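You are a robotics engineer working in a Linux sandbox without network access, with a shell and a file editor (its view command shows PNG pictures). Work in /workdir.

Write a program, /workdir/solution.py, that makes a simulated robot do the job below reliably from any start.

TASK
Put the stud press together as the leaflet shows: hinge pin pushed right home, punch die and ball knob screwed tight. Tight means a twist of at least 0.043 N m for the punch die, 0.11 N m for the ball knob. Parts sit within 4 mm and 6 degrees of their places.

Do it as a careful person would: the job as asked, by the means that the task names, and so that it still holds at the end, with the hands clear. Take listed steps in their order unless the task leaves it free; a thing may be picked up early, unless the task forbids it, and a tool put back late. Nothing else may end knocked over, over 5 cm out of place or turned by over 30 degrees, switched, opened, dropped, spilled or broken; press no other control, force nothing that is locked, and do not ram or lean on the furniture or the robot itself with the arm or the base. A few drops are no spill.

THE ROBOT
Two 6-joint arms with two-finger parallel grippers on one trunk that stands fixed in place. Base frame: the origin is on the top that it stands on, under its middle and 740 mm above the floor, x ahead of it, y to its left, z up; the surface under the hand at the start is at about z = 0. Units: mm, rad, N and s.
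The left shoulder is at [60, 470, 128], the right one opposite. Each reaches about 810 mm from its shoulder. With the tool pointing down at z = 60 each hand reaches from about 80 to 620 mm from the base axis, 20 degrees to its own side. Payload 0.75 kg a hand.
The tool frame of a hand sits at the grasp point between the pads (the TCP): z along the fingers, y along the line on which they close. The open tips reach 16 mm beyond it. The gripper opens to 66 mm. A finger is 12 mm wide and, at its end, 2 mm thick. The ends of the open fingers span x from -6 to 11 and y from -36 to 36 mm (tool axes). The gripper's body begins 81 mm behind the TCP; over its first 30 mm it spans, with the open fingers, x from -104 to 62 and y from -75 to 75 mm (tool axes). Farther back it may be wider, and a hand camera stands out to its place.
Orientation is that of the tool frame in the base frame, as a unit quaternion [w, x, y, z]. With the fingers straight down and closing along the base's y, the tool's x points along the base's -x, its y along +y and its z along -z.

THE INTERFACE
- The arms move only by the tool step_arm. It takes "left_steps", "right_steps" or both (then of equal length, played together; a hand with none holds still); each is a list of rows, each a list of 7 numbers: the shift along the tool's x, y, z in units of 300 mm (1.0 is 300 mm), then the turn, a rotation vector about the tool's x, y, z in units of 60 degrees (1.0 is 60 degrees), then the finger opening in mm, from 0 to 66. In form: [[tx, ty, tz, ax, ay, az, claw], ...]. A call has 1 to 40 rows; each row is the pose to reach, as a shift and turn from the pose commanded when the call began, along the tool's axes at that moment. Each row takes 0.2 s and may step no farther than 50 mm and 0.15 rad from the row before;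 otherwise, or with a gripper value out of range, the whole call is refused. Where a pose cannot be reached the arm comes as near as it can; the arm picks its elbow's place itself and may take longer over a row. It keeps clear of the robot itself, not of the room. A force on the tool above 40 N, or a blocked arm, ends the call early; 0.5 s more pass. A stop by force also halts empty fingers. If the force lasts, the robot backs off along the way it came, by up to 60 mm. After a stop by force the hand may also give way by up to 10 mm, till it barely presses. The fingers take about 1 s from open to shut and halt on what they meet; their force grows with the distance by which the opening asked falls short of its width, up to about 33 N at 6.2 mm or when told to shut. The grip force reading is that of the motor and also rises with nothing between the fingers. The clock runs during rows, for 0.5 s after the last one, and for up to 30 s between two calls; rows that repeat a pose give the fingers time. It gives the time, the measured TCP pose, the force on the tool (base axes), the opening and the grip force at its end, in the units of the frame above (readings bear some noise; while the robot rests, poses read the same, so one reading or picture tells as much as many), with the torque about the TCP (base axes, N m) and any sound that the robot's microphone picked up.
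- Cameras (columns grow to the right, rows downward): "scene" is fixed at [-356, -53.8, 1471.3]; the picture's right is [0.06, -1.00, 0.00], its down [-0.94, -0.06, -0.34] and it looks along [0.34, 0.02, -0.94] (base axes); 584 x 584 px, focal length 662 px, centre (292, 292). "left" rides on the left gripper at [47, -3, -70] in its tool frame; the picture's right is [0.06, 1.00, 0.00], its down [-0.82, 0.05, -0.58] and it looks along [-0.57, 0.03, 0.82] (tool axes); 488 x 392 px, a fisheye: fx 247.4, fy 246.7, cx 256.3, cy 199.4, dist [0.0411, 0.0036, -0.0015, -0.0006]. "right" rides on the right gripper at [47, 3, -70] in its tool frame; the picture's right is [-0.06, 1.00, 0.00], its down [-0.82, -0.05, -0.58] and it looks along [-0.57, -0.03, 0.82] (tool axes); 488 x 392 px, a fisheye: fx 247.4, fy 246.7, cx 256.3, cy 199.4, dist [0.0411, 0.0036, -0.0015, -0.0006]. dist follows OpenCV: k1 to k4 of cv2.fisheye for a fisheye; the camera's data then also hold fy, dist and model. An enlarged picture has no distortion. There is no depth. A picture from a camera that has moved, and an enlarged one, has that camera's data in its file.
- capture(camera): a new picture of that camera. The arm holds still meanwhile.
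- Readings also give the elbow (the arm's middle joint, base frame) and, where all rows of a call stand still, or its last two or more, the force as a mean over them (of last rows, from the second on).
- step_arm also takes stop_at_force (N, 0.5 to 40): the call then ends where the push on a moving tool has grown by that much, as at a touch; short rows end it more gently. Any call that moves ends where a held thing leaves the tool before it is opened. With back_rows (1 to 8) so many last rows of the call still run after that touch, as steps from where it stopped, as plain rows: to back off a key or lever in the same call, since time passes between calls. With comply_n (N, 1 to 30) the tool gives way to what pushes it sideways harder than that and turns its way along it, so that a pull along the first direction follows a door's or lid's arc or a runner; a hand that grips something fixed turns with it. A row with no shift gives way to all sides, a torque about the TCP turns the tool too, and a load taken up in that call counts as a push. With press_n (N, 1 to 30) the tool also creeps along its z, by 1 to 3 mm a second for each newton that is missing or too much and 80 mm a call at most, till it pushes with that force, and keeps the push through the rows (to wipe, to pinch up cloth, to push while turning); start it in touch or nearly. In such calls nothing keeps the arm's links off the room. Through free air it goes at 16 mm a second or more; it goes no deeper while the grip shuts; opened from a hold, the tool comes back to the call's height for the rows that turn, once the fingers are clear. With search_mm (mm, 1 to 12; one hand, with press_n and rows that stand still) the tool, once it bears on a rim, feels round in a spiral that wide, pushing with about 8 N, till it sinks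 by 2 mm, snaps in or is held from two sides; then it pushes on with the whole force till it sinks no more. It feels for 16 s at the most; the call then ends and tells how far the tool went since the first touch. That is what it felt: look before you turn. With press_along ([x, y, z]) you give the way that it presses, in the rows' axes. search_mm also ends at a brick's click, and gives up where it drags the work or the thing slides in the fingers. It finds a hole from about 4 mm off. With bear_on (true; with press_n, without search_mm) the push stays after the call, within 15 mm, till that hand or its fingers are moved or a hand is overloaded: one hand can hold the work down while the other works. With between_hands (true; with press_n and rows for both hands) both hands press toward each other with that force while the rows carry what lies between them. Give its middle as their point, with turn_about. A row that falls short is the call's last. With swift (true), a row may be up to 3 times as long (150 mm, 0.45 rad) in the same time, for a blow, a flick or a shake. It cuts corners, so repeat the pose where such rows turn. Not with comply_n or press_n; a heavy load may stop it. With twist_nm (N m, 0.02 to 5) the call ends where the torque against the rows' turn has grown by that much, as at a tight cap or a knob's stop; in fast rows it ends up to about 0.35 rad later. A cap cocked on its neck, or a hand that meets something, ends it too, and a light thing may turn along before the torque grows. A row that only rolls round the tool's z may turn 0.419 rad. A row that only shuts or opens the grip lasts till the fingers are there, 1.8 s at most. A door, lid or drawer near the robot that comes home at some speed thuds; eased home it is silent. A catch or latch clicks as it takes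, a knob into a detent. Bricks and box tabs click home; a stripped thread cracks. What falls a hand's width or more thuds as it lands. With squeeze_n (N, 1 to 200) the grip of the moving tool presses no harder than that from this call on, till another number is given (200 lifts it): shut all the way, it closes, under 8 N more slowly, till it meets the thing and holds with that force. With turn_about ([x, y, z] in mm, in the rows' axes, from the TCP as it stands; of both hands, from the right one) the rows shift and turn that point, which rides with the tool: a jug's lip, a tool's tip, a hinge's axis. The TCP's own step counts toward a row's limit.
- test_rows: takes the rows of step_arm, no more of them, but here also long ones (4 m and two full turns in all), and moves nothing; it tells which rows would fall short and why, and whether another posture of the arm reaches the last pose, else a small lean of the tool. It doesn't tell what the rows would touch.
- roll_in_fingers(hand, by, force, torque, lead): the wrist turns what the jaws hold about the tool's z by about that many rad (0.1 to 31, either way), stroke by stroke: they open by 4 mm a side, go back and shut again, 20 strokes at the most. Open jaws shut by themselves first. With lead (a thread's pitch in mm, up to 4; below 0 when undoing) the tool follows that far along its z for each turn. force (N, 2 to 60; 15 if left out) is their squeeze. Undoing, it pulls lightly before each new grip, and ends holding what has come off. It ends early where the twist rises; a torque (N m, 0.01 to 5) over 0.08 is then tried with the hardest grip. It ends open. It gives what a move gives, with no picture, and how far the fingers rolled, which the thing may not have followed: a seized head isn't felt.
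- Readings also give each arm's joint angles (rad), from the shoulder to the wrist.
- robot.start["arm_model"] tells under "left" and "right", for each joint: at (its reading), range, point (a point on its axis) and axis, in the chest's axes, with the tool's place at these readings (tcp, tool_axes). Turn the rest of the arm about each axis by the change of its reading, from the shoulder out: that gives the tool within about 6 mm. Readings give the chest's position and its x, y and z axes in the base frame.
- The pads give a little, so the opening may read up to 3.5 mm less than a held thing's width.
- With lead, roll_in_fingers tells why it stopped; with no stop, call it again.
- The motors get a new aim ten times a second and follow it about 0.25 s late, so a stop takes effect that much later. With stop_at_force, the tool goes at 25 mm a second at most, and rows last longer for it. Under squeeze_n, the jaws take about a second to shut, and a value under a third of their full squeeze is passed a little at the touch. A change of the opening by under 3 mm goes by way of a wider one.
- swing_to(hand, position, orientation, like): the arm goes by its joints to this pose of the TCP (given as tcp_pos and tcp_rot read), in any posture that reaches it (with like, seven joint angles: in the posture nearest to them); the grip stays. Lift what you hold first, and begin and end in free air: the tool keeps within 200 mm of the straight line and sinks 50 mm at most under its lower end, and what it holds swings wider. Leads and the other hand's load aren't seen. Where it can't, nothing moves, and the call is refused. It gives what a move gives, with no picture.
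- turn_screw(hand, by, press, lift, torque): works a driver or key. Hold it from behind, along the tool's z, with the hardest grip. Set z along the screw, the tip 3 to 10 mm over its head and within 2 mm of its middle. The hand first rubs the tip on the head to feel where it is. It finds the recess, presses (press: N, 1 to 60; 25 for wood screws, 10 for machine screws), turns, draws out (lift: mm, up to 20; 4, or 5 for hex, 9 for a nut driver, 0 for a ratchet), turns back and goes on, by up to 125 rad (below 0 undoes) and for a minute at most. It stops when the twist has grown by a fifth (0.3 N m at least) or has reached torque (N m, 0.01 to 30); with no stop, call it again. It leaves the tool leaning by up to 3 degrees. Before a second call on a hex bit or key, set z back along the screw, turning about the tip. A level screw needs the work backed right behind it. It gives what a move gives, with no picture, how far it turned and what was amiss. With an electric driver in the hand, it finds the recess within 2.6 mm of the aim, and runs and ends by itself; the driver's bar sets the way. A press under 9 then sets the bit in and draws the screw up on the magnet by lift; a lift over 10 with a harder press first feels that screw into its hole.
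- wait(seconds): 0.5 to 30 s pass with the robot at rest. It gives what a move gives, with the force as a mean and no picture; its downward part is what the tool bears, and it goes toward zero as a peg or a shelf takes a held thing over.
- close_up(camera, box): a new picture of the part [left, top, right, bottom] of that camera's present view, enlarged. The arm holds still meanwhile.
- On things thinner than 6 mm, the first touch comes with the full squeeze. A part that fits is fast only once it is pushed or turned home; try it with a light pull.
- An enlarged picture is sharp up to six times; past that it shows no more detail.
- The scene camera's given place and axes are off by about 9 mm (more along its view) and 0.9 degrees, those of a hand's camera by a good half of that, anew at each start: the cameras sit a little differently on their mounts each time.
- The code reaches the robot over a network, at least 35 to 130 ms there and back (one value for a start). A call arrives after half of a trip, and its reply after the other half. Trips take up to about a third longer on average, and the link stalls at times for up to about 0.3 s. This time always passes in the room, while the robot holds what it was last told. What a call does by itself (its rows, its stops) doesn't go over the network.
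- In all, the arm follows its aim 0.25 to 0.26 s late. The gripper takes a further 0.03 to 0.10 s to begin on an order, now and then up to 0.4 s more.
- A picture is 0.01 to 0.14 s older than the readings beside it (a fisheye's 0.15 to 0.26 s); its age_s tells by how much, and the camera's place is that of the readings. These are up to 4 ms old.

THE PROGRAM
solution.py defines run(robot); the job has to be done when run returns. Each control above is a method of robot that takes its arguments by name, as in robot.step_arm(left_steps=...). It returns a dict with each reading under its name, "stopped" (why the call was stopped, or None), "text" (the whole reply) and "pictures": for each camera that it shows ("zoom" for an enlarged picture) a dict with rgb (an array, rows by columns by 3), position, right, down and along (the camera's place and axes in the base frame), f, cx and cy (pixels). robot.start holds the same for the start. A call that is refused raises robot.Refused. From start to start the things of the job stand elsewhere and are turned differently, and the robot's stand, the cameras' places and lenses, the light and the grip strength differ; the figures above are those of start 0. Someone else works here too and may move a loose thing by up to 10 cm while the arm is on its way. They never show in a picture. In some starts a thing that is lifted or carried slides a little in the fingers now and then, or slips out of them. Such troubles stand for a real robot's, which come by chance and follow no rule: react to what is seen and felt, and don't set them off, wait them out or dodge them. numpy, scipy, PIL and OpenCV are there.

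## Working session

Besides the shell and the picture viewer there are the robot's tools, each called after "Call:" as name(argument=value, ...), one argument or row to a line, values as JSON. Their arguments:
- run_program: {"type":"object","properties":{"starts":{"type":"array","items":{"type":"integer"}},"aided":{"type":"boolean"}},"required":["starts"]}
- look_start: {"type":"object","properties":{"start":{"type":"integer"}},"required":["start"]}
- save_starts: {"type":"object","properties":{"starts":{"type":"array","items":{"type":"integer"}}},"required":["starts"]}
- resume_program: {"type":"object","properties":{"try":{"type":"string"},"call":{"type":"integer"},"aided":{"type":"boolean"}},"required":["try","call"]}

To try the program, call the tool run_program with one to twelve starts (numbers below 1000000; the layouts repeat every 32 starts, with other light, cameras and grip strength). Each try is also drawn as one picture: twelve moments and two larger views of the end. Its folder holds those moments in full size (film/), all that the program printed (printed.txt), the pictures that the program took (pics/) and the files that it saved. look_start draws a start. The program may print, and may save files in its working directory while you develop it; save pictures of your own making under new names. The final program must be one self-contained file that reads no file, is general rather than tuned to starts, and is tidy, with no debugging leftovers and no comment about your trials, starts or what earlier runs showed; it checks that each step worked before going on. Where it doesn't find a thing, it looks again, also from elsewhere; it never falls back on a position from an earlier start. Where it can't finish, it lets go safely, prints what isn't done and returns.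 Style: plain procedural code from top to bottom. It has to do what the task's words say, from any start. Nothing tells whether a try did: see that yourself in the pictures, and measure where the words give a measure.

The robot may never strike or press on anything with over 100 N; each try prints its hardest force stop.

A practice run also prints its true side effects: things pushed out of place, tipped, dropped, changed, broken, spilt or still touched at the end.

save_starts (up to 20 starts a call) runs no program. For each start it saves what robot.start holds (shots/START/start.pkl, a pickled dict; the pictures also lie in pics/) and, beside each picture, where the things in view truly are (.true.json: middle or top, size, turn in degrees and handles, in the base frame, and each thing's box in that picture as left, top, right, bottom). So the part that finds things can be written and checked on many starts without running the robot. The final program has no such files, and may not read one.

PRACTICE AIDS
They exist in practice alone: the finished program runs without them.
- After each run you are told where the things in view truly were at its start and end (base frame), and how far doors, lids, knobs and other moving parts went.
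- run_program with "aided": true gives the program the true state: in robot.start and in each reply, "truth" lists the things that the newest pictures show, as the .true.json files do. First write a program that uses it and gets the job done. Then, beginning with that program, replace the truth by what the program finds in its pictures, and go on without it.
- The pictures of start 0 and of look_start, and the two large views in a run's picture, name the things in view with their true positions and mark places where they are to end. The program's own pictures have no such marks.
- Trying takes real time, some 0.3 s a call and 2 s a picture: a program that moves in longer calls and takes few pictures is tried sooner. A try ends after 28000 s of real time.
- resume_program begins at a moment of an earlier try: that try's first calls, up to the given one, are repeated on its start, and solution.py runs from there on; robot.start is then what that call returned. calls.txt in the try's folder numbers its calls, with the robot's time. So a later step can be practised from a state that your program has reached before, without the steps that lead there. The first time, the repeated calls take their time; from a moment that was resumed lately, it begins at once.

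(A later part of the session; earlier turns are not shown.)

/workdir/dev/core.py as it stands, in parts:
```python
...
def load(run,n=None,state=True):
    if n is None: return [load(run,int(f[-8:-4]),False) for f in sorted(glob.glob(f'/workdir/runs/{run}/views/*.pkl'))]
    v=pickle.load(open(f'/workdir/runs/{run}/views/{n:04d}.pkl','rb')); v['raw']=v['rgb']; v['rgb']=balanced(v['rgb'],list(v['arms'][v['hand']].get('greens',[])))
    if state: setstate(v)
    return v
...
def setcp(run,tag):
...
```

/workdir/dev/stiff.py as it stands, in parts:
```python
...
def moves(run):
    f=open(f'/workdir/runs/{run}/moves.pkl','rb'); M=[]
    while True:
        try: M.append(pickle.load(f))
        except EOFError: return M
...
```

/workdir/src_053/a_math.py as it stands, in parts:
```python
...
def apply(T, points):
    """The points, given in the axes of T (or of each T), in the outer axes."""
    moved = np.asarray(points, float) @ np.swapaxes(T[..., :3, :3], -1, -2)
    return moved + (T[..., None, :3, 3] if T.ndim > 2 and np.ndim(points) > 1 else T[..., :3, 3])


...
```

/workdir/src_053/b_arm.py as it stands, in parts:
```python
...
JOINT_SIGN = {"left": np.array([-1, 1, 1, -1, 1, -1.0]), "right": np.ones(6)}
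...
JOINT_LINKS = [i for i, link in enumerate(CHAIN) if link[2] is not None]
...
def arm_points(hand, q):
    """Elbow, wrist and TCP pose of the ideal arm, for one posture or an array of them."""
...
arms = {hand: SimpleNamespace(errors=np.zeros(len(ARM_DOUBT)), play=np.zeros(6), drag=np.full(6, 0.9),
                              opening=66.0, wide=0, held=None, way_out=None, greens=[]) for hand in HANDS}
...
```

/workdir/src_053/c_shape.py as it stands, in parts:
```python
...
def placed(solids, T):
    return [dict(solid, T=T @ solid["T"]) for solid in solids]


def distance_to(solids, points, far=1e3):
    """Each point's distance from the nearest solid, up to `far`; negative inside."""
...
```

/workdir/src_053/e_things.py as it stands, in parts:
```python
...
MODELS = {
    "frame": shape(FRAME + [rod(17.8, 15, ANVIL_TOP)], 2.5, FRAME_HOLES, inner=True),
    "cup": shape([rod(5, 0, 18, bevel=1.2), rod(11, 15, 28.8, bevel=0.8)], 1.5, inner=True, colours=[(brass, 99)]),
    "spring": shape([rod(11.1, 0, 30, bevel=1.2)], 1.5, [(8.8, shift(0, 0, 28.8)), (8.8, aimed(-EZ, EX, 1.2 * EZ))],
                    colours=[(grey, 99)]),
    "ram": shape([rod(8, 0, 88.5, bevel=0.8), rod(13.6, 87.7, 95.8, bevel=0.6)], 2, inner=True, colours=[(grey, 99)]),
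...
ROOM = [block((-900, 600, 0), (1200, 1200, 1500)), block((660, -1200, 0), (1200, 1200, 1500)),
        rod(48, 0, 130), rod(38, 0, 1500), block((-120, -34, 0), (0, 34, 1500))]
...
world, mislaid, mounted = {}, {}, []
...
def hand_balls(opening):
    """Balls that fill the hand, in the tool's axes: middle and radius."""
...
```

```bash
cd /workdir; for x in "053_start17 434" "053_start18 432" "053_start25 339" "053_start22 438" "051_start68 343" "051_start64 196" "052_start96 185" "052_start108 830"; do set -- $x; echo "== $1 $2"; awk -v n=$2 '{k=substr($1,2)+0} k>=n-6 && k<=n+2' runs/$1/log.txt | grep -v "     fit" | cut -c1-170 | tail -5; done
cat > /tmp/near2.py <<'E'
exec(open('/workdir/dev/core.py').read())
for run,n0 in [("053_start17",434),("053_start18",432),("053_start25",339),("053_start22",438),("051_start68",343),("051_start64",196),("052_start96",185),("052_start108",830)]:
    setcp(run,'frame'); leaf=placed(MODELS['leaflet']['solids'],world['leaflet'])+ROOM[:5]; f=open(f'/workdir/runs/{run}/moves.pkl','rb'); print(run)
    while 1:
        try: n,k,kw,r=pickle.load(f)
        except EOFError: break
        if k!='step_arm' or not n0-5<=n<=n0+2: continue
        h='left' if 'left_steps' in kw else 'right'
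        q=np.delete(r[h+'_joint angles'],2)*JOINT_SIGN[h]
        e,w,T=arm_points(h,q+arms[h].errors[JOINT_LINKS]); B=hand_balls(r[h+'_finger_gap']); P=np.vstack([apply(T,B[:,:3]),np.linspace(e,w,8)]); R=np.append(B[:,3],[42]*8)
        g=distance_to(leaf,P,100)-R; i=g.argmin()
        print('  ',n,h,len(kw[h+'_steps']),'gap %.1f'%g[i],'ball',B[i].round() if i<len(B) else ('link',i-len(B)),P[i].round(),'F',r[h+'_contact_force'],r[h+'_torque'])
E
python3 /tmp/near2.py
```

```text
== 053_start17 434
[428 1009s]   roll ['right', 5.3, 'q5', 2.69, 'T', -0.18, 'gap', 25.9, 32.9, 'tcp', [0.2, 0.7, 192.3]]
[431 1013s]  >> let_go left
== 053_start18 432
[426 914s]   roll ['right', 5.3, 'q5', 2.69, 'T', -0.14, 'gap', 25.7, 32.8, 'tcp', [0.8, 0.7, 192.8]]
[429 918s]  >> let_go left
== 053_start25 339
[333 774s]   roll ['right', 5.31, 'q5', 2.69, 'T', -0.21, 'gap', 25.8, 32.6, 'tcp', [-0.1, -0.5, 191.1]]
[336 778s]  >> let_go left
== 053_start22 438
[433 930s]  circle ['right', 1.5]
[434 937s]  work_pin_in pin aside 2.9 gap 14.5 tilt 1.6 lag [-3.8 -4.5 -2.8] fingers 14.8
[435 944s]  work_pin_in pin aside 2.6 gap 2.4 tilt 1.9 lag [-4.7 -5.3 -2.5] fingers 14.4
[435 944s]  >> let_go left
[438 948s]  >> let_go right
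== 051_start68 343
[338 788s]  work_pin_in pin aside 2.4 gap 25.5 tilt 1.4 lag [-4.  -6.9 -1.4] fingers 14.6
[339 796s]  work_pin_in pin aside 3.8 gap 12.3 tilt 1.7 lag [-3.7 -3.9 -2.6] fingers 14.6
[340 802s]  work_pin_in pin aside 3.1 gap -0.2 tilt 2.0 lag [-4.7 -4.5 -1.9] fingers 14.6
[340 802s]  >> let_go left
[343 807s]  >> let_go right
== 051_start64 196
[191 520s]   probe [True, 'cup aside 0.5 gap 8.2 tilt 0.2 lag [ 0.3 -0.3  0.8] fingers 20.5']
[191 520s]  thread_in cup aside 0.5 gap 8.2 tilt 0.2 lag [ 0.3 -0.3  0.8] fingers 20.5
[193 522s]  feed cup aside 0.4 gap 0.1 tilt 0.3 lag [ 0.2  0.1 -0.6] fingers 20.5
[193 522s]  >> let_go left
[196 526s]  >> locate cup
== 052_start96 185
[180 437s]   probe [True, 'cup aside 0.2 gap 9.0 tilt 0.2 lag [0.1 0.1 0. ] fingers 20.3']
[180 437s]  thread_in cup aside 0.2 gap 9.0 tilt 0.2 lag [0.1 0.1 0. ] fingers 20.3
[182 439s]  feed cup aside 1.0 gap 0.1 tilt 0.6 lag [ 0.7  0.2 -0.5] fingers 20.3
[182 439s]  >> let_go left
[185 443s]  >> locate cup
== 052_start108 830
[830 2701s]    !!! SETBACK the fingers missed the pin whole>flip_first>fit_lever>stage>restage>take>close_on>_sb
[830 2701s] >> clear_hands
053_start17
   429 right 2 gap 58.0 ball [   0.    0. -200.   42.] [215. -33. 392.] F [1.9, 3.9, 2.3] [-0.18, 0.1, 0.05]
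   430 right 3 gap 58.0 ball [   0.    0. -200.   42.] [215. -33. 392.] F [-1.7, -4.7, -2.6] [0.11, 0.02, 0.01]
   431 right 6 gap 58.0 ball [   0.    0. -200.   42.] [215. -33. 433.] F [-3.5, -9.3, -3.6] [0.06, -0.08, -0.04]
   432 left 2 gap 17.0 ball [   0.    0. -200.   42.] [346. 130. 112.] F [0.0, -0.1, -0.7] [-0.06, 0.09, -0.01]
   433 left 3 gap 17.0 ball [   0.    0. -200.   42.] [346. 130. 112.] F [-0.4, 0.6, -1.2] [-0.08, 0.08, -0.04]
   434 left 5 gap -6.0 ball [   0.    0. -200.   42.] [372. 162. 114.] F [4.8, -5.9, -4.7] [0.06, 0.05, 0.11]
   435 right 19 gap 58.0 ball [   0.    0. -200.   42.] [ 269. -358.  500.] F [3.3, 3.3, 3.7] [0.06, 0.04, -0.08]
   436 left 16 gap 58.0 ball [   0.    0. -200.   42.] [368. 266. 340.] F [5.1, -4.1, -0.8] [-0.08, -0.06, -0.01]
053_start18
   427 right 2 gap 58.0 ball [   0.    0. -200.   42.] [205. -26. 391.] F [2.7, 8.6, 4.8] [-0.17, -0.06, 0.06]
   428 right 3 gap 58.0 ball [   0.    0. -200.   42.] [205. -26. 391.] F [2.5, 3.7, 1.2] [0.0, 0.01, 0.04]
   429 right 5 gap 58.0 ball [   0.    0. -200.   42.] [205. -26. 428.] F [-3.9, -11.2, -5.1] [0.06, -0.06, 0.06]
   430 left 2 gap 15.5 ball [   0.    0. -200.   42.] [334. 134.  90.] F [-1.4, 1.4, 3.0] [-0.1, 0.07, -0.01]
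   431 left 3 gap 15.2 ball [   0.    0. -200.   42.] [335. 134.  90.] F [-0.5, 0.0, 0.4] [-0.13, 0.04, -0.03]
   432 left 5 gap -9.7 ball [   0.    0. -200.   42.] [361. 168.  89.] F [5.0, -6.0, -4.3] [0.07, 0.0, 0.18]
   433 right 19 gap 58.0 ball [   0.    0. -200.   42.] [ 269. -355.  500.] F [3.2, 4.0, 5.0] [0.04, 0.04, -0.08]
   434 left 15 gap 58.0 ball [   0.    0. -200.   42.] [299. 274. 342.] F [4.4, -4.2, 0.8] [-0.03, 0.05, -0.13]
053_start25
   334 right 2 gap 58.0 ball [   0.    0. -200.   42.] [204. -20. 391.] F [-1.8, -6.3, -0.4] [0.17, 0.0, 0.06]
   335 right 3 gap 58.0 ball [   0.    0. -200.   42.] [204. -20. 391.] F [-0.8, -6.1, -3.2] [0.09, -0.01, 0.01]
   336 right 5 gap 58.0 ball [   0.    0. -200.   42.] [204. -20. 429.] F [-3.7, -11.9, -5.6] [0.07, -0.03, -0.02]
   337 left 2 gap 16.2 ball [   0.    0. -200.   42.] [360. 113. 121.] F [0.6, 0.6, -3.8] [-0.02, 0.04, -0.12]
   338 left 3 gap 15.5 ball [   0.    0. -200.   42.] [361. 113. 121.] F [-2.6, 3.4, -0.1] [0.08, -0.16, 0.06]
   339 left 5 gap -8.8 ball [   0.    0. -200.   42.] [391. 138. 128.] F [0.0, 1.3, -3.8] [-0.04, -0.05, 0.13]
   340 right 19 gap 58.0 ball [   0.    0. -200.   42.] [ 271. -358.  504.] F [4.6, 3.9, 4.7] [0.02, -0.08, -0.1]
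   341 left 15 gap 58.0 ball [   0.    0. -200.   42.] [364. 226. 354.] F [6.2, -6.1, 1.4] [-0.03, 0.12, -0.08]
053_start22
   433 right 14 gap 51.9 ball [ -84.    0. -122.   31.] [ 77. -94. 167.] F [-0.8, -0.5, 3.0] [-0.12, 0.26, 0.11]
   434 left 32 gap 13.6 ball [ -84.    0. -122.   31.] [ 79. -24. 282.] F [1.4, 6.3, -0.5] [-0.21, -0.02, 0.07]
   435 left 32 gap 6.7 ball [ -84.    0. -122.   31.] [ 69. -30. 281.] F [2.3, 5.4, -2.4] [-0.16, -0.06, 0.06]
   436 left 2 gap 6.8 ball [ -84.    0. -122.   31.] [ 69. -31. 282.] F [0.1, -4.4, -1.3] [0.12, -0.02, 0.04]
   437 left 3 gap 6.8 ball [ -84.    0. -122.   31.] [ 69. -31. 281.] F [0.2, -4.4, 0.5] [0.07, 0.02, -0.01]
   438 left 5 gap -12.0 ball [ -84.    0. -122.   31.] [ 49. -29. 317.] F [0.8, 0.3, -4.7] [-0.11, -0.08, 0.05]
   439 right 2 gap 52.7 ball [ -84.    0. -122.   31.] [ 79. -96. 164.] F [-0.7, -0.2, -3.1] [0.09, 0.15, 0.09]
   440 right 3 gap 52.7 ball [ -84.    0. -122.   31.] [ 79. -96. 164.] F [0.3, 0.1, -1.9] [0.01, 0.16, 0.03]
051_start68
   338 left 32 gap 21.3 ball [ -84.    0. -122.   31.] [ 88. -20. 300.] F [1.2, 7.6, -2.7] [-0.07, -0.02, 0.09]
   339 left 32 gap 12.5 ball [ -84.    0. -122.   31.] [ 77. -27. 300.] F [1.2, 6.7, -2.4] [-0.11, -0.04, 0.08]
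   340 left 32 gap 6.8 ball [ -84.    0. -122.   31.] [ 68. -34. 300.] F [2.0, 5.5, -3.4] [-0.11, -0.05, 0.09]
   341 left 2 gap 6.2 ball [ -84.    0. -122.   31.] [ 67. -34. 299.] F [0.0, -8.7, 1.3] [0.05, 0.1, 0.04]
   342 left 3 gap 7.2 ball [ -84.    0. -122.   31.] [ 69. -33. 300.] F [0.3, -8.8, 2.4] [0.1, 0.07, -0.03]
   343 left 6 gap -10.3 ball [ -84.    0. -122.   31.] [ 51. -29. 337.] F [0.0, -1.1, -3.1] [-0.08, -0.04, 0.04]
   344 right 1 gap 58.0 ball [   0.    0. -200.   42.] [  70. -214.  209.] F [-1.1, -3.3, -3.5] [-0.01, -0.23, 0.01]
   345 right 3 gap 58.0 ball [   0.    0. -200.   42.] [  70. -214.  210.] F [-1.1, -1.8, -1.9] [-0.14, 0.06, -0.05]
051_start64
   191 left 6 gap 9.1 ball [   0.    0. -200.   42.] [342.  99. 187.] F [0.2, -0.1, 3.1] [0.14, 0.02, -0.04]
   192 left 2 gap 6.6 ball [   0.    0. -200.   42.] [342.  98. 183.] F [0.7, -1.2, 1.7] [0.13, 0.04, -0.04]
   193 left 2 gap 3.7 ball [   0.    0. -200.   42.] [343.  99. 178.] F [-2.2, 2.3, 2.9] [0.14, -0.09, 0.05]
   194 left 1 gap 2.9 ball [   0.    0. -200.   42.] [344.  99. 177.] F [-4.5, 6.1, 0.7] [-0.07, -0.15, 0.02]
   195 left 3 gap 3.0 ball [   0.    0. -200.   42.] [344.  98. 178.] F [-4.6, 6.8, 1.4] [-0.09, -0.16, -0.04]
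   196 left 5 gap -7.8 ball [   0.    0. -200.   42.] [368. 119. 202.] F [0.2, -0.6, -4.9] [-0.08, -0.06, 0.05]
   197 right 18 gap 58.0 ball [   0.    0. -200.   42.] [ 270. -360.  500.] F [-1.1, 0.2, -4.3] [0.11, -0.02, 0.11]
   198 left 12 gap 49.3 ball [ 51.   0. -87.  14.] [317. 130. 166.] F [5.6, -5.6, -0.9] [0.02, 0.21, 0.03]
052_start96
   180 left 6 gap 14.9 ball [   0.    0. -200.   42.] [339.  76. 193.] F [0.7, -1.1, 2.9] [0.13, 0.05, -0.05]
   181 left 2 gap 11.2 ball [   0.    0. -200.   42.] [340.  76. 186.] F [-1.5, 2.5, 1.6] [-0.01, -0.11, 0.06]
   182 left 1 gap 9.9 ball [   0.    0. -200.   42.] [340.  76. 183.] F [-3.0, 2.3, 3.1] [0.1, -0.09, 0.1]
   183 left 2 gap 9.4 ball [   0.    0. -200.   42.] [341.  76. 184.] F [-4.3, 5.1, -1.1] [-0.12, -0.17, 0.04]
   184 left 3 gap 9.4 ball [   0.    0. -200.   42.] [341.  76. 185.] F [-2.3, 2.1, -0.7] [0.0, 0.0, 0.05]
   185 left 5 gap -4.2 ball [   0.    0. -200.   42.] [369.  91. 210.] F [-0.9, 0.5, -4.3] [-0.1, -0.03, 0.05]
   186 right 15 gap 58.0 ball [   0.    0. -200.   42.] [ 272. -359.  499.] F [-1.7, -0.3, -4.9] [0.11, -0.03, 0.11]
   187 left 15 gap 58.0 ball [   0.    0. -200.   42.] [309. 111. 329.] F [5.6, -8.0, -0.3] [0.07, 0.13, 0.09]
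052_start108
   825 left 2 gap 4.5 ball [-1. 16. 14.  2.] [364. 228.  12.] F [1.5, 1.9, 2.2] [-0.01, 0.02, -0.15]
   826 left 2 gap 1.0 ball [-1. 16. 14.  2.] [368. 226.   7.] F [-10.6, 7.2, 8.9] [0.15, 0.06, 0.13]
   827 left 2 gap 0.8 ball [ -1. -16.  14.   2.] [365. 194.  10.] F [-11.8, 7.4, 9.8] [0.2, 0.11, 0.14]
   828 left 2 gap 0.5 ball [ -1. -16.  14.   2.] [365. 193.  10.] F [-13.1, 3.4, 13.1] [0.35, 0.2, 0.31]
   829 left 2 gap 0.0 ball [-1. 16. 14.  2.] [369. 225.   7.] F [-8.0, 1.4, 7.5] [-0.02, 0.07, 0.0]
   830 left 2 gap -6.9 ball [-1. -1. 14.  2.] [373. 218.   8.] F [-5.9, 4.5, 6.1] [-0.01, 0.05, 0.03]
   831 left 3 gap -5.7 ball [ -1. -16.  14.   2.] [373. 200.  11.] F [2.2, -2.8, 1.2] [0.01, -0.01, -0.1]
   832 left 6 gap 35.5 ball [-1. 16. 14.  2.] [344. 238.  38.] F [4.7, -4.9, -3.9] [-0.1, 0.0, 0.0]
```

```bash
cd /workdir; n=$(grep -n ">> fit_punch" runs/053_start17/log.txt | head -1 | cut -d: -f1); sed -n "$((n-3)),$((n+75))p" runs/053_start17/log.txt | grep -v "anchors_for\|fit frame" | cut -c1-220
```

```text
[243 580s] >> locate punch
[248 595s]       fit punch [245, 248] 0.81 moved [0.4, -0.6, -0.7, 0.0, 0.1, -0.5]
[248 595s]  look_closely ['punch', True, [[60.9, 36.3, 14.3], 'z', [-0.0, 0.0, -1.0], '', 'TRUE [62.0, 39.0, 15.0] in frame [-152.1, -72.7, 15.0] yaw 74.0 tilt 0']]
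[248 595s] >> fit_punch
[248 595s]  choose_grasp ['punch', inf, '']
[248 595s]  >> restage punch
[248 595s]   >> take left punch
[249 608s]       > step_arm {} None ["left hand out of reach, approached as far as the arm can: row 40 (row 40: the arm would meet the robot's body; short by 2.0 mm and 0.052 rad)"]
[252 611s]         fit punch [252] 0.61 moved [0.8, -1.0, 2.3, 0.0, 0.0, -0.1]
[253 612s]       > step_arm {} None ["left hand out of reach, approached as far as the arm can: row 1 (row 1: the arm would meet the robot's body; short by 6.0 mm and 0.0 rad)"]
[254 613s]       > step_arm {} None ["left hand out of reach, approached as far as the arm can: row 1 (row 1: the arm would meet the robot's body; short by 3.0 mm and 0.0 rad)"]
[255 614s]       > step_arm {} None ["left hand out of reach, approached as far as the arm can: row 1 (row 1: the arm would meet the robot's body; short by 4.0 mm and 0.0 rad)"]
[256 615s]       > step_arm {} None ["left hand out of reach, approached as far as the arm can: row 1 (row 1: the arm would meet the robot's body; short by 4.0 mm and 0.0 rad)"]
[257 616s]       > step_arm {} None ["left hand out of reach, approached as far as the arm can: row 1 (row 1: the arm would meet the robot's body; short by 4.0 mm and 0.0 rad)"]
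[258 616s]       > step_arm {} None ["left hand out of reach, approached as far as the arm can: row 1 (row 1: the arm would meet the robot's body; short by 4.0 mm and 0.0 rad)"]
[259 617s]       > step_arm {} None ["left hand out of reach, approached as far as the arm can: row 1 (row 1: the arm would meet the robot's body; short by 4.0 mm and 0.0 rad)"]
[260 618s]       > step_arm {} None ["left hand out of reach, approached as far as the arm can: row 1 (row 1: the arm would meet the robot's body; short by 4.0 mm and 0.0 rad)"]
[261 620s]    !!! SETBACK the fingers missed the punch whole>fit_punch>fetch>stage>restage>take>close_on>_sb
[261 620s] >> clear_hands
[267 634s] search_frame [True, 0.71, [183.6, 5.6], -50.7]
[267 634s] >> locate punch
[272 652s]       fit punch [269, 272] 0.81 moved [-0.6, 1.3, -1.9, -0.0, 0.1, 3.8]
[272 652s]  look_closely ['punch', True, [[61.1, 36.6, 14.7], 'z', [-0.0, -0.0, -1.0], '', 'TRUE [62.0, 39.0, 15.0] in frame [-152.1, -72.7, 15.0] yaw 74.0 tilt 0']]
[272 652s] >> fit_punch
[272 652s]  choose_grasp ['punch', inf, '']
[272 652s]  >> restage punch
[272 652s]   >> take left punch
[275 672s]         fit punch [275] 0.91 moved [-0.8, 0.9, 0.2, -0.1, 0.1, 0.0]
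[276 673s]       > step_arm {} None ["left hand out of reach, approached as far as the arm can: row 2 (row 2: the arm would meet the robot's body; short by 6.0 mm and 0.0 rad)"]
[277 674s]       > step_arm {} None ["left hand out of reach, approached as far as the arm can: row 1 (row 1: the arm would meet the robot's body; short by 4.0 mm and 0.0 rad)"]
[278 674s]       > step_arm {} None ["left hand out of reach, approached as far as the arm can: row 1 (row 1: the arm would meet the robot's body; short by 4.0 mm and 0.0 rad)"]
[279 675s]       > step_arm {} None ["left hand out of reach, approached as far as the arm can: row 1 (row 1: the arm would meet the robot's body; short by 4.0 mm and 0.0 rad)"]
[280 676s]       > step_arm {} None ["left hand out of reach, approached as far as the arm can: row 1 (row 1: the arm would meet the robot's body; short by 4.0 mm and 0.0 rad)"]
[281 677s]       > step_arm {} None ["left hand out of reach, approached as far as the arm can: row 1 (row 1: the arm would meet the robot's body; short by 4.0 mm and 0.0 rad)"]
[282 678s]       > step_arm {} None ["left hand out of reach, approached as far as the arm can: row 1 (row 1: the arm would meet the robot's body; short by 4.0 mm and 0.0 rad)"]
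[283 678s]       > step_arm {} None ["left hand out of reach, approached as far as the arm can: row 1 (row 1: the arm would meet the robot's body; short by 4.0 mm and 0.0 rad)"]
[284 680s]    !!! SETBACK the fingers missed the punch whole>fit_punch>fetch>stage>restage>take>close_on>_sb
[284 680s] >> clear_hands
[290 693s] search_frame [True, 0.84, [183.5, 4.3], -50.22]
[290 693s] >> locate punch
[294 701s]       fit punch [292, 294] 0.85 moved [0.2, -1.0, -0.3, -0.1, 0.0, -1.5]
[294 701s]  look_closely ['punch', True, [[60.5, 36.4, 14.6], 'z', [-0.0, -0.0, -1.0], '', 'TRUE [62.0, 39.0, 15.0] in frame [-152.1, -72.7, 15.0] yaw 74.0 tilt 0']]
[294 701s] >> fit_punch
[294 701s]  choose_grasp ['punch', inf, '']
[294 701s]  >> restage punch
[294 701s]   >> take left punch
[296 710s]         fit punch [296] 0.87 moved [-0.2, 0.6, 0.4, -0.1, 0.0, 0.1]
[297 711s]       > step_arm {} None ["left hand out of reach, approached as far as the arm can: row 2 (row 2: the arm would meet the robot's body; short by 7.0 mm and 0.0 rad)"]
[298 712s]       > step_arm {} None ["left hand out of reach, approached as far as the arm can: row 1 (row 1: the arm would meet the robot's body; short by 3.0 mm and 0.0 rad)"]
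[299 713s]       > step_arm {} None ["left hand out of reach, approached as far as the arm can: row 1 (row 1: the arm would meet the robot's body; short by 4.0 mm and 0.0 rad)"]
[300 713s]       > step_arm {} None ["left hand out of reach, approached as far as the arm can: row 1 (row 1: the arm would meet the robot's body; short by 4.0 mm and 0.0 rad)"]
[301 714s]       > step_arm {} None ["left hand out of reach, approached as far as the arm can: row 1 (row 1: the arm would meet the robot's body; short by 4.0 mm and 0.0 rad)"]
[302 715s]       > step_arm {} None ["left hand out of reach, approached as far as the arm can: row 1 (row 1: the arm would meet the robot's body; short by 4.0 mm and 0.0 rad)"]
[303 716s]       > step_arm {} None ["left hand out of reach, approached as far as the arm can: row 1 (row 1: the arm would meet the robot's body; short by 4.0 mm and 0.0 rad)"]
[304 716s]       > step_arm {} None ["left hand out of reach, approached as far as the arm can: row 1 (row 1: the arm would meet the robot's body; short by 4.0 mm and 0.0 rad)"]
[305 718s]    !!! SETBACK the fingers missed the punch whole>fit_punch>fetch>stage>restage>take>close_on>_sb
[305 718s] >> clear_hands
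[311 730s] search_frame [True, 0.78, [183.8, 4.8], -50.17]
[311 730s] >> locate punch
[315 741s]       fit punch [313, 315] 0.78 moved [-0.6, -0.8, -0.4, -0.0, 0.0, -0.2]
[315 741s]  look_closely ['punch', True, [[59.7, 36.0, 14.6], 'z', [-0.0, -0.0, -1.0], '', 'TRUE [62.0, 39.0, 15.0] in frame [-152.1, -72.7, 15.0] yaw 74.0 tilt 0']]
[315 741s] >> fit_punch
[315 741s]  choose_grasp ['punch', inf, '']
[315 741s]  >> restage punch
[315 741s]   >> take left punch
[319 758s]         fit punch [319] 0.68 moved [0.4, -0.1, 0.9, 0.1, 0.0, -0.1]
[324 764s]   take [13.7, 20.3]
[325 765s]      > step_arm {} None ["left hand out of reach, approached as far as the arm can: row 2 (row 2: the arm would meet the robot's body; short by 5.0 mm and 0.0 rad)"]
[325 765s]   >> put_down left
[329 774s]         fit punch [329] 0.5 moved [0.2, 0.3, 0.1, 0.0, 0.1, 0.0]
[329 774s]         fit punch [329] 0.53 moved [0.7, 0.0, 0.0, 1.2, 1.4, 0.2]
[329 774s]    gauge punch aside 0.9 gap -125.9 tilt 0.3 lag [-0.  1.  1.] fingers 13.3
[333 778s]    >> let_go left
[336 782s]   >> locate punch
[340 790s]         fit punch [338, 340] 0.73 moved [-1.0, -0.6, -1.2, -0.0, 0.1, -2.6]
[340 790s]    look_closely ['punch', True, [[213.6, -33.0, 202.5], 'z', [-0.0, -0.0, -1.0], 'aside 1.3 gap -117.4 tilt 0.1', 'TRUE [214.0, -30.0, 203.0] in frame [-1.6, -0.6, 203.0] yaw 127.0 tilt 0']]
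[340 790s]  choose_grasp ['punch', 10.38, [0.0, 29, 'tool z', [-0.8, -0.6, -0.2]]]
```

```bash
cd /workdir; n=$(grep -n ">> fit_punch" runs/053_start18/log.txt | head -1 | cut -d: -f1); m=$(grep -n "CHECKPOINT punch" runs/053_start18/log.txt | head -1 | cut -d: -f1);  sed -n "$((n-3)),${m}p" runs/053_start18/log.txt | grep -v "anchors_for\|fit frame\|still_there" | cut -c1-200 | head -120
```

```text
[276 572s] >> locate punch
[280 581s]       fit punch [278, 280] 0.84 moved [0.4, 0.6, -0.6, -0.1, 0.1, -0.1]
[280 581s]  look_closely ['punch', True, [[109.3, 156.5, 14.6], 'z', [-0.0, -0.0, -1.0], '', 'TRUE [108.0, 154.0, 15.0] in frame [-201.6, 40.1, 15.0] yaw -28.0 tilt 0']]
[280 581s] >> fit_punch
[280 581s]  choose_grasp ['punch', inf, '']
[280 581s]  >> restage punch
[280 581s]   >> take left punch
[282 593s]         fit punch [282] 0.83 moved [-1.0, -0.6, -1.5, -0.0, -0.1, -0.4]
[288 600s]   take [13.8, 17.5]
[289 602s]   >> put_down left
[294 611s]         fit punch [294] 0.83 moved [-0.6, -0.5, 1.4, 0.0, 0.1, 0.0]
[294 611s]    gauge punch aside 1.3 gap -126.6 tilt 0.4 lag [-0.2  0.5  0.9] fingers 13.8
[296 613s]    >> let_go left
[299 617s]   >> locate punch
[304 630s]         fit punch [301, 304] 0.76 moved [1.5, 0.0, 0.1, -0.0, 0.1, -0.6]
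[304 630s]    look_closely ['punch', True, [[203.0, -24.8, 201.8], 'z', [-0.0, -0.0, -1.0], 'aside 1.6 gap -116.7 tilt 0.1', 'TRUE [200.0, -28.0, 203.0] in frame [-1.6, 0.5, 203.0] yaw -79.0 tilt 0']]
[304 630s]  choose_grasp ['punch', 9.3, [0.0, 29, 'tool z', [-0.8, -0.6, -0.2]]]
[304 630s]  >> take left punch
[308 641s]        fit punch [308] 0.62 moved [-2.3, -1.4, 2.0, -0.0, -0.2, -0.1]
[316 650s]  take [13.8, 19.6]
[317 652s]  >> bring left 16
[321 664s]       fit punch [320, 321] 0.41 moved [-2.0, -0.4, 0.5, 2.0, -1.8, 0.0]
[321 664s]       fit punch [320, 321] 0.38 moved [0.2, 5.0, 11.1, 1.1, -2.0, -0.1]
[321 664s]  gauge punch aside 3.6 gap 9.7 tilt 2.1 lag [-4.4 -3.  -5.7] fingers 13.5
[326 671s]  hover punch aside 2.7 gap 18.0 tilt 0.6 lag [ 2.3 -1.9  4.5] fingers 13.8
[328 671s]       fit punch [327, 328] 0.26 moved [0.0, 0.5, -3.3, 0.8, -0.7, -0.0]
[328 671s]       fit punch [327, 328] 0.48 moved [7.6, 8.6, 12.5, 0.1, 0.1, 0.0]
[328 671s]  gauge punch aside 13.7 gap 5.4 tilt 0.7 lag [ 2.3 -1.9  4.5] fingers 13.8
[333 677s]  hover punch aside 3.8 gap 9.8 tilt 0.1 lag [-1.3 -3.3 -2.3] fingers 13.8
[335 677s]       fit punch [334, 335] 0.42 moved [-1.0, -2.2, -0.7, 1.7, -1.8, -0.0]
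[335 677s]       fit punch [334, 335] 0.32 moved [0.5, 4.6, 12.8, -0.2, -1.0, -0.1]
[335 677s]  gauge punch aside 2.8 gap 10.5 tilt 2.4 lag [-1.3 -3.3 -2.3] fingers 13.8
[340 683s]  hover punch aside 3.7 gap 10.3 tilt 0.0 lag [-2.7 -2.4 -2.3] fingers 13.8
[342 690s]       fit ram [342] 0.9 moved [0.5, 0.0, -0.3, 0.1, 0.1, 0.3]
[348 697s]  hover punch aside 6.8 gap 7.8 tilt 0.8 lag [-1.4 -6.7  3.8] fingers 13.8
[349 697s]       fit ram [349] 0.79 moved [0.0, 0.1, 0.8, 0.0, 0.1, 0.3]
[349 697s]  ram_lift 0.75
[355 704s]  >> screw_home right 200 0.12 0 30
[356 706s]   roll ['right', -2.6, 'q5', -2.6, 'T', 0.06, 'gap', 40.0, 0.0, 'tcp', [0.6, -0.9, 192.1]]
[360 724s]   roll ['right', 5.31, 'q5', 2.69, 'T', -0.11, 'gap', 25.7, 33.0, 'tcp', [-1.1, 1.1, 191.7]]
[363 730s]   roll ['right', -5.28, 'q5', -2.59, 'T', 0.08, 'gap', 39.8, 0.1, 'tcp', [-0.6, 1.7, 191.5]]
[366 746s]   roll ['right', 5.31, 'q5', 2.68, 'T', -0.11, 'gap', 25.7, 32.7, 'tcp', [1.0, 0.5, 191.8]]
[369 751s]   roll ['right', -5.28, 'q5', -2.59, 'T', 0.03, 'gap', 39.8, 0.1, 'tcp', [1.6, 0.6, 192.2]]
[372 766s]   roll ['right', 5.31, 'q5', 2.68, 'T', -0.08, 'gap', 25.7, 33.0, 'tcp', [0.6, -0.4, 192.4]]
[375 772s]   roll ['right', -5.27, 'q5', -2.6, 'T', 0.13, 'gap', 39.8, 0.1, 'tcp', [0.9, -0.3, 192.7]]
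[380 788s]   roll ['right', 5.31, 'q5', 2.7, 'T', -0.13, 'gap', 25.7, 33.1, 'tcp', [-0.1, 0.6, 192.6]]
[383 793s]   roll ['right', -5.3, 'q5', -2.59, 'T', 0.06, 'gap', 39.8, 0.1, 'tcp', [0.3, 1.3, 193.2]]
[388 806s]   roll ['right', 5.31, 'q5', 2.69, 'T', -0.1, 'gap', 25.7, 33.3, 'tcp', [0.4, -0.5, 193.4]]
[391 812s]   roll ['right', -5.3, 'q5', -2.59, 'T', 0.13, 'gap', 39.8, 0.0, 'tcp', [0.8, -0.6, 193.6]]
[396 825s]   roll ['right', 5.31, 'q5', 2.7, 'T', -0.08, 'gap', 25.7, 33.3, 'tcp', [0.8, -0.2, 194.1]]
[399 831s]   roll ['right', -5.31, 'q5', -2.59, 'T', 0.07, 'gap', 39.8, 0.1, 'tcp', [0.3, -0.3, 194.3]]
[404 849s]   roll ['right', 5.31, 'q5', 2.69, 'T', -0.12, 'gap', 26.0, 33.3, 'tcp', [0.3, 0.6, 189.9]]
[407 854s]   roll ['right', -5.29, 'q5', -2.59, 'T', 0.11, 'gap', 39.8, 0.0, 'tcp', [0.8, 0.3, 189.8]]
[410 866s]   roll ['right', 5.32, 'q5', 2.69, 'T', -0.09, 'gap', 25.7, 33.1, 'tcp', [0.3, 0.1, 193.8]]
[413 872s]   roll ['right', -5.28, 'q5', -2.6, 'T', 0.05, 'gap', 39.8, 0.0, 'tcp', [0.5, -0.0, 194.2]]
[418 890s]   roll ['right', 5.3, 'q5', 2.69, 'T', -0.09, 'gap', 26.0, 32.7, 'tcp', [-0.7, 1.0, 187.9]]
[421 896s]   roll ['right', -5.3, 'q5', -2.59, 'T', 0.04, 'gap', 40.0, 0.1, 'tcp', [-1.1, 0.7, 187.7]]
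[426 914s]   roll ['right', 5.3, 'q5', 2.69, 'T', -0.14, 'gap', 25.7, 32.8, 'tcp', [0.8, 0.7, 192.8]]
[429 918s]  >> let_go left
[435 930s]  search_frame [True, 0.77, [171.3, 9.9], -51.62]
[435 930s]  >> locate punch
[439 936s]        fit punch [437, 439] 0.21 moved [1.7, -3.9, 4.0, -2.4, -0.6, -0.0]
[439 936s]   inspect ['punch', False, [[201.7, -25.7, 85.2], 'z', [0.0, 0.0, -1.0], 'aside 2.1 gap 0.0 tilt 0.0', 'TRUE [324.0, 34.0, 7.0] in frame [25.9, 136.4, 7.0] yaw -58.0 tilt 90']]
[443 947s]        fit punch [441, 443] 0.13 moved [6.4, 0.8, 2.4, 0.0, -0.0, -0.4]
[443 947s]   look_closely ['punch', False, [[201.7, -25.7, 85.2], 'z', [0.0, 0.0, -1.0], 'aside 2.1 gap 0.0 tilt 0.0', 'TRUE [324.0, 34.0, 7.0] in frame [25.9, 136.4, 7.0] yaw -58.0 tilt 90']]
[447 955s]        fit punch [445, 447] 0.16 moved [-6.6, 0.1, -0.2, -0.1, -0.0, -0.2]
[447 955s]   look_closely ['punch', False, [[201.7, -25.7, 85.2], 'z', [0.0, 0.0, -1.0], 'aside 2.1 gap 0.0 tilt 0.0', 'TRUE [324.0, 34.0, 7.0] in frame [25.9, 136.4, 7.0] yaw -58.0 tilt 90']]
[447 955s]   >> seek right ['punch'] [201.7, -25.7, 0.0]
[454 973s]         fit lever [450] 0.42 moved [6.0, -2.4, 0.1, 0.0, 0.0, 0.3]
[454 973s]         fit knob [454] 0.64 moved [-1.4, 1.9, 0.1, -0.0, -0.0, 0.0]
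[454 973s]         fit punch [452, 450] 0.65 moved [5.2, 4.4, 0.6, -6.6, 17.9, 4.2]
[454 973s]         fit punch [452, 450] 0.4 moved [-0.7, -0.6, -0.4, -0.0, 0.0, 0.1]
[454 973s]         fit punch [452, 450] 0.49 moved [-0.0, 4.2, -0.0, 0.0, -0.0, 0.2]
[454 973s]         fit punch [450] 0.32 moved [3.4, 1.5, 0.0, -0.1, 0.0, -0.0]
[454 973s]         fit punch [452, 450] 0.55 moved [3.2, -3.6, -2.6, 0.1, -19.8, 1.0]
[454 973s]         fit punch [452, 450] 0.52 moved [-0.6, -4.0, 4.9, 1.6, -2.1, 3.4]
[454 973s]         fit punch [450] 0.65 moved [0.0, 2.7, 1.3, -5.3, -0.2, -2.8]
[454 973s]    spot ('punch', [(0.28, 0.65, [325.0, 39.0, 3.0]), (0.18, 0.4, [311.0, 22.0, 15.0])])
[459 993s]         fit punch [457, 459] 0.35 moved [-2.0, -1.9, -2.5, -6.3, -11.2, -4.2]
[459 993s]    look_closely ['punch', False, None]
[462 1002s]         fit punch [452, 450] 0.49 moved [-0.0, 4.2, -0.0, 0.0, -0.0, 0.2]
[462 1002s]         fit punch [462, 450] 0.46 moved [3.4, -0.7, 1.7, -12.1, -3.0, -1.9]
[462 1002s]         fit punch [462, 454] 0.39 moved [-2.6, -0.1, 0.3, 2.7, 0.4, -4.4]
[462 1002s]         fit punch [462, 450] 0.34 moved [1.9, -1.4, -0.6, -0.0, 0.0, 0.3]
[462 1002s]    spot ('punch', [(0.27, 0.6, [325.0, 38.0, 6.0]), (0.09, 0.49, [213.0, -33.0, 61.0])])
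[467 1020s]         fit punch [465, 467] 0.62 moved [0.6, 1.1, -1.0, 2.1, 2.2, 0.4]
[467 1020s]    look_closely ['punch', True, [[325.8, 39.2, 5.4], 'z', [-0.85, -0.53, 0.03], '', 'TRUE [324.0, 34.0, 7.0] in frame [25.9, 136.4, 7.0] yaw -58.0 tilt 90']]
[468 1024s]  !!! SETBACK the punch does not sit right whole>fit_punch>confirm>_sb
[468 1024s] >> clear_hands
[472 1030s] search_frame [True, 0.82, [172.2, 11.8], -51.5]
[472 1030s] >> locate punch
[476 1039s]       fit punch [474, 476] 0.58 moved [-0.9, -0.7, -0.4, -3.0, -0.9, -0.4]
[476 1039s]  look_closely ['punch', True, [[324.9, 38.7, 5.2], 'z', [-0.85, -0.52, 0.04], '', 'TRUE [324.0, 34.0, 7.0] in frame [25.9, 136.4, 7.0] yaw -58.0 tilt 90']]
[476 1039s] >> fit_punch
[476 1039s]  choose_grasp ['punch', inf, '']
[476 1039s]  >> restage punch
[476 1039s]   >> take left punch
[478 1051s]         fit punch [478] 0.73 moved [-0.6, -0.3, -0.2, -0.0, 0.0, 0.7]
[487 1061s]   take [13.8, 17.8]
[488 1063s]   >> put_down left
[492 1074s]         fit punch [492] 0.67 moved [2.0, 0.5, 2.1, -0.1, 0.2, -0.0]
[492 1074s]         fit punch [492] 0.66 moved [2.4, 0.7, 2.3, -0.3, 0.8, -0.0]
[492 1074s]    gauge punch aside 2.1 gap -127.6 tilt 0.3 lag [ 0.2 -0.3  0.4] fingers 13.8
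[496 1079s]    >> let_go left
[499 1083s]   >> locate punch
[503 1091s]         fit punch [501, 503] 0.73 moved [-0.9, 0.1, -1.6, -0.0, 0.1, -0.8]
[503 1091s]    look_closely ['punch', True, [[200.7, -25.4, 202.9], 'z', [-0.0, -0.0, -1.0], 'aside 1.4 gap -117.8 tilt 0.1', 'TRUE [199.0, -28.0, 203.0] in frame [-2.2, -0.2, 203.0] yaw 68.0 tilt 0']
[503 1091s]  choose_grasp ['punch', 11.02, [0.0, 29, 'tool z', [-0.8, -0.6, -0.2]]]
[503 1091s]  >> take left punch
[505 1097s]        fit punch [505] 0.67 moved [-2.9, -0.9, -0.5, 0.0, -0.1, -0.3]
[512 1105s]  take [13.5, 19.8]
[513 1107s]  >> bring left 16
[517 1119s]       fit punch [516, 517] 0.58 moved [1.5, 2.4, -0.7, 1.0, -1.0, -0.0]
[517 1119s]       fit punch [516, 517] 0.59 moved [1.5, 2.4, -0.7, 0.9, -1.2, -0.0]
[517 1119s]  gauge punch aside 1.4 gap 15.0 tilt 1.3 lag [-0.3  1.5 -1.6] fingers 13.5
[521 1124s]  hover punch aside 0.3 gap 13.3 tilt 0.3 lag [0.2 0.5 0.1] fingers 13.5
[523 1129s]       fit ram [523] 0.93 moved [1.6, 0.6, -1.9, 0.1, 0.1, 0.4]
[526 1133s]  hover punch aside 0.5 gap 3.9 tilt 0.4 lag [ 0.6 -0.1  0.2] fingers 13.5
[527 1133s]       fit ram [527] 0.81 moved [0.3, 0.6, 1.2, -0.1, 0.2, 0.3]
[527 1133s]  ram_lift 1.21
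```

```bash
cd /workdir && ls && wc -l src/*.py
```

```text
dev
pics
runs
shots
solution.py
src
src_047
src_049
src_050
src_051
src_052
src_053
start0
   111 src/a_math.py
   106 src/b_arm.py
   171 src/c_shape.py
   199 src/d_image.py
   175 src/e_things.py
   290 src/f_motion.py
   246 src/g_sight.py
   386 src/h_search.py
   259 src/i_hold.py
   148 src/j_frame.py
   238 src/k_fetch.py
   513 src/l_steps.py
  2842 total
```

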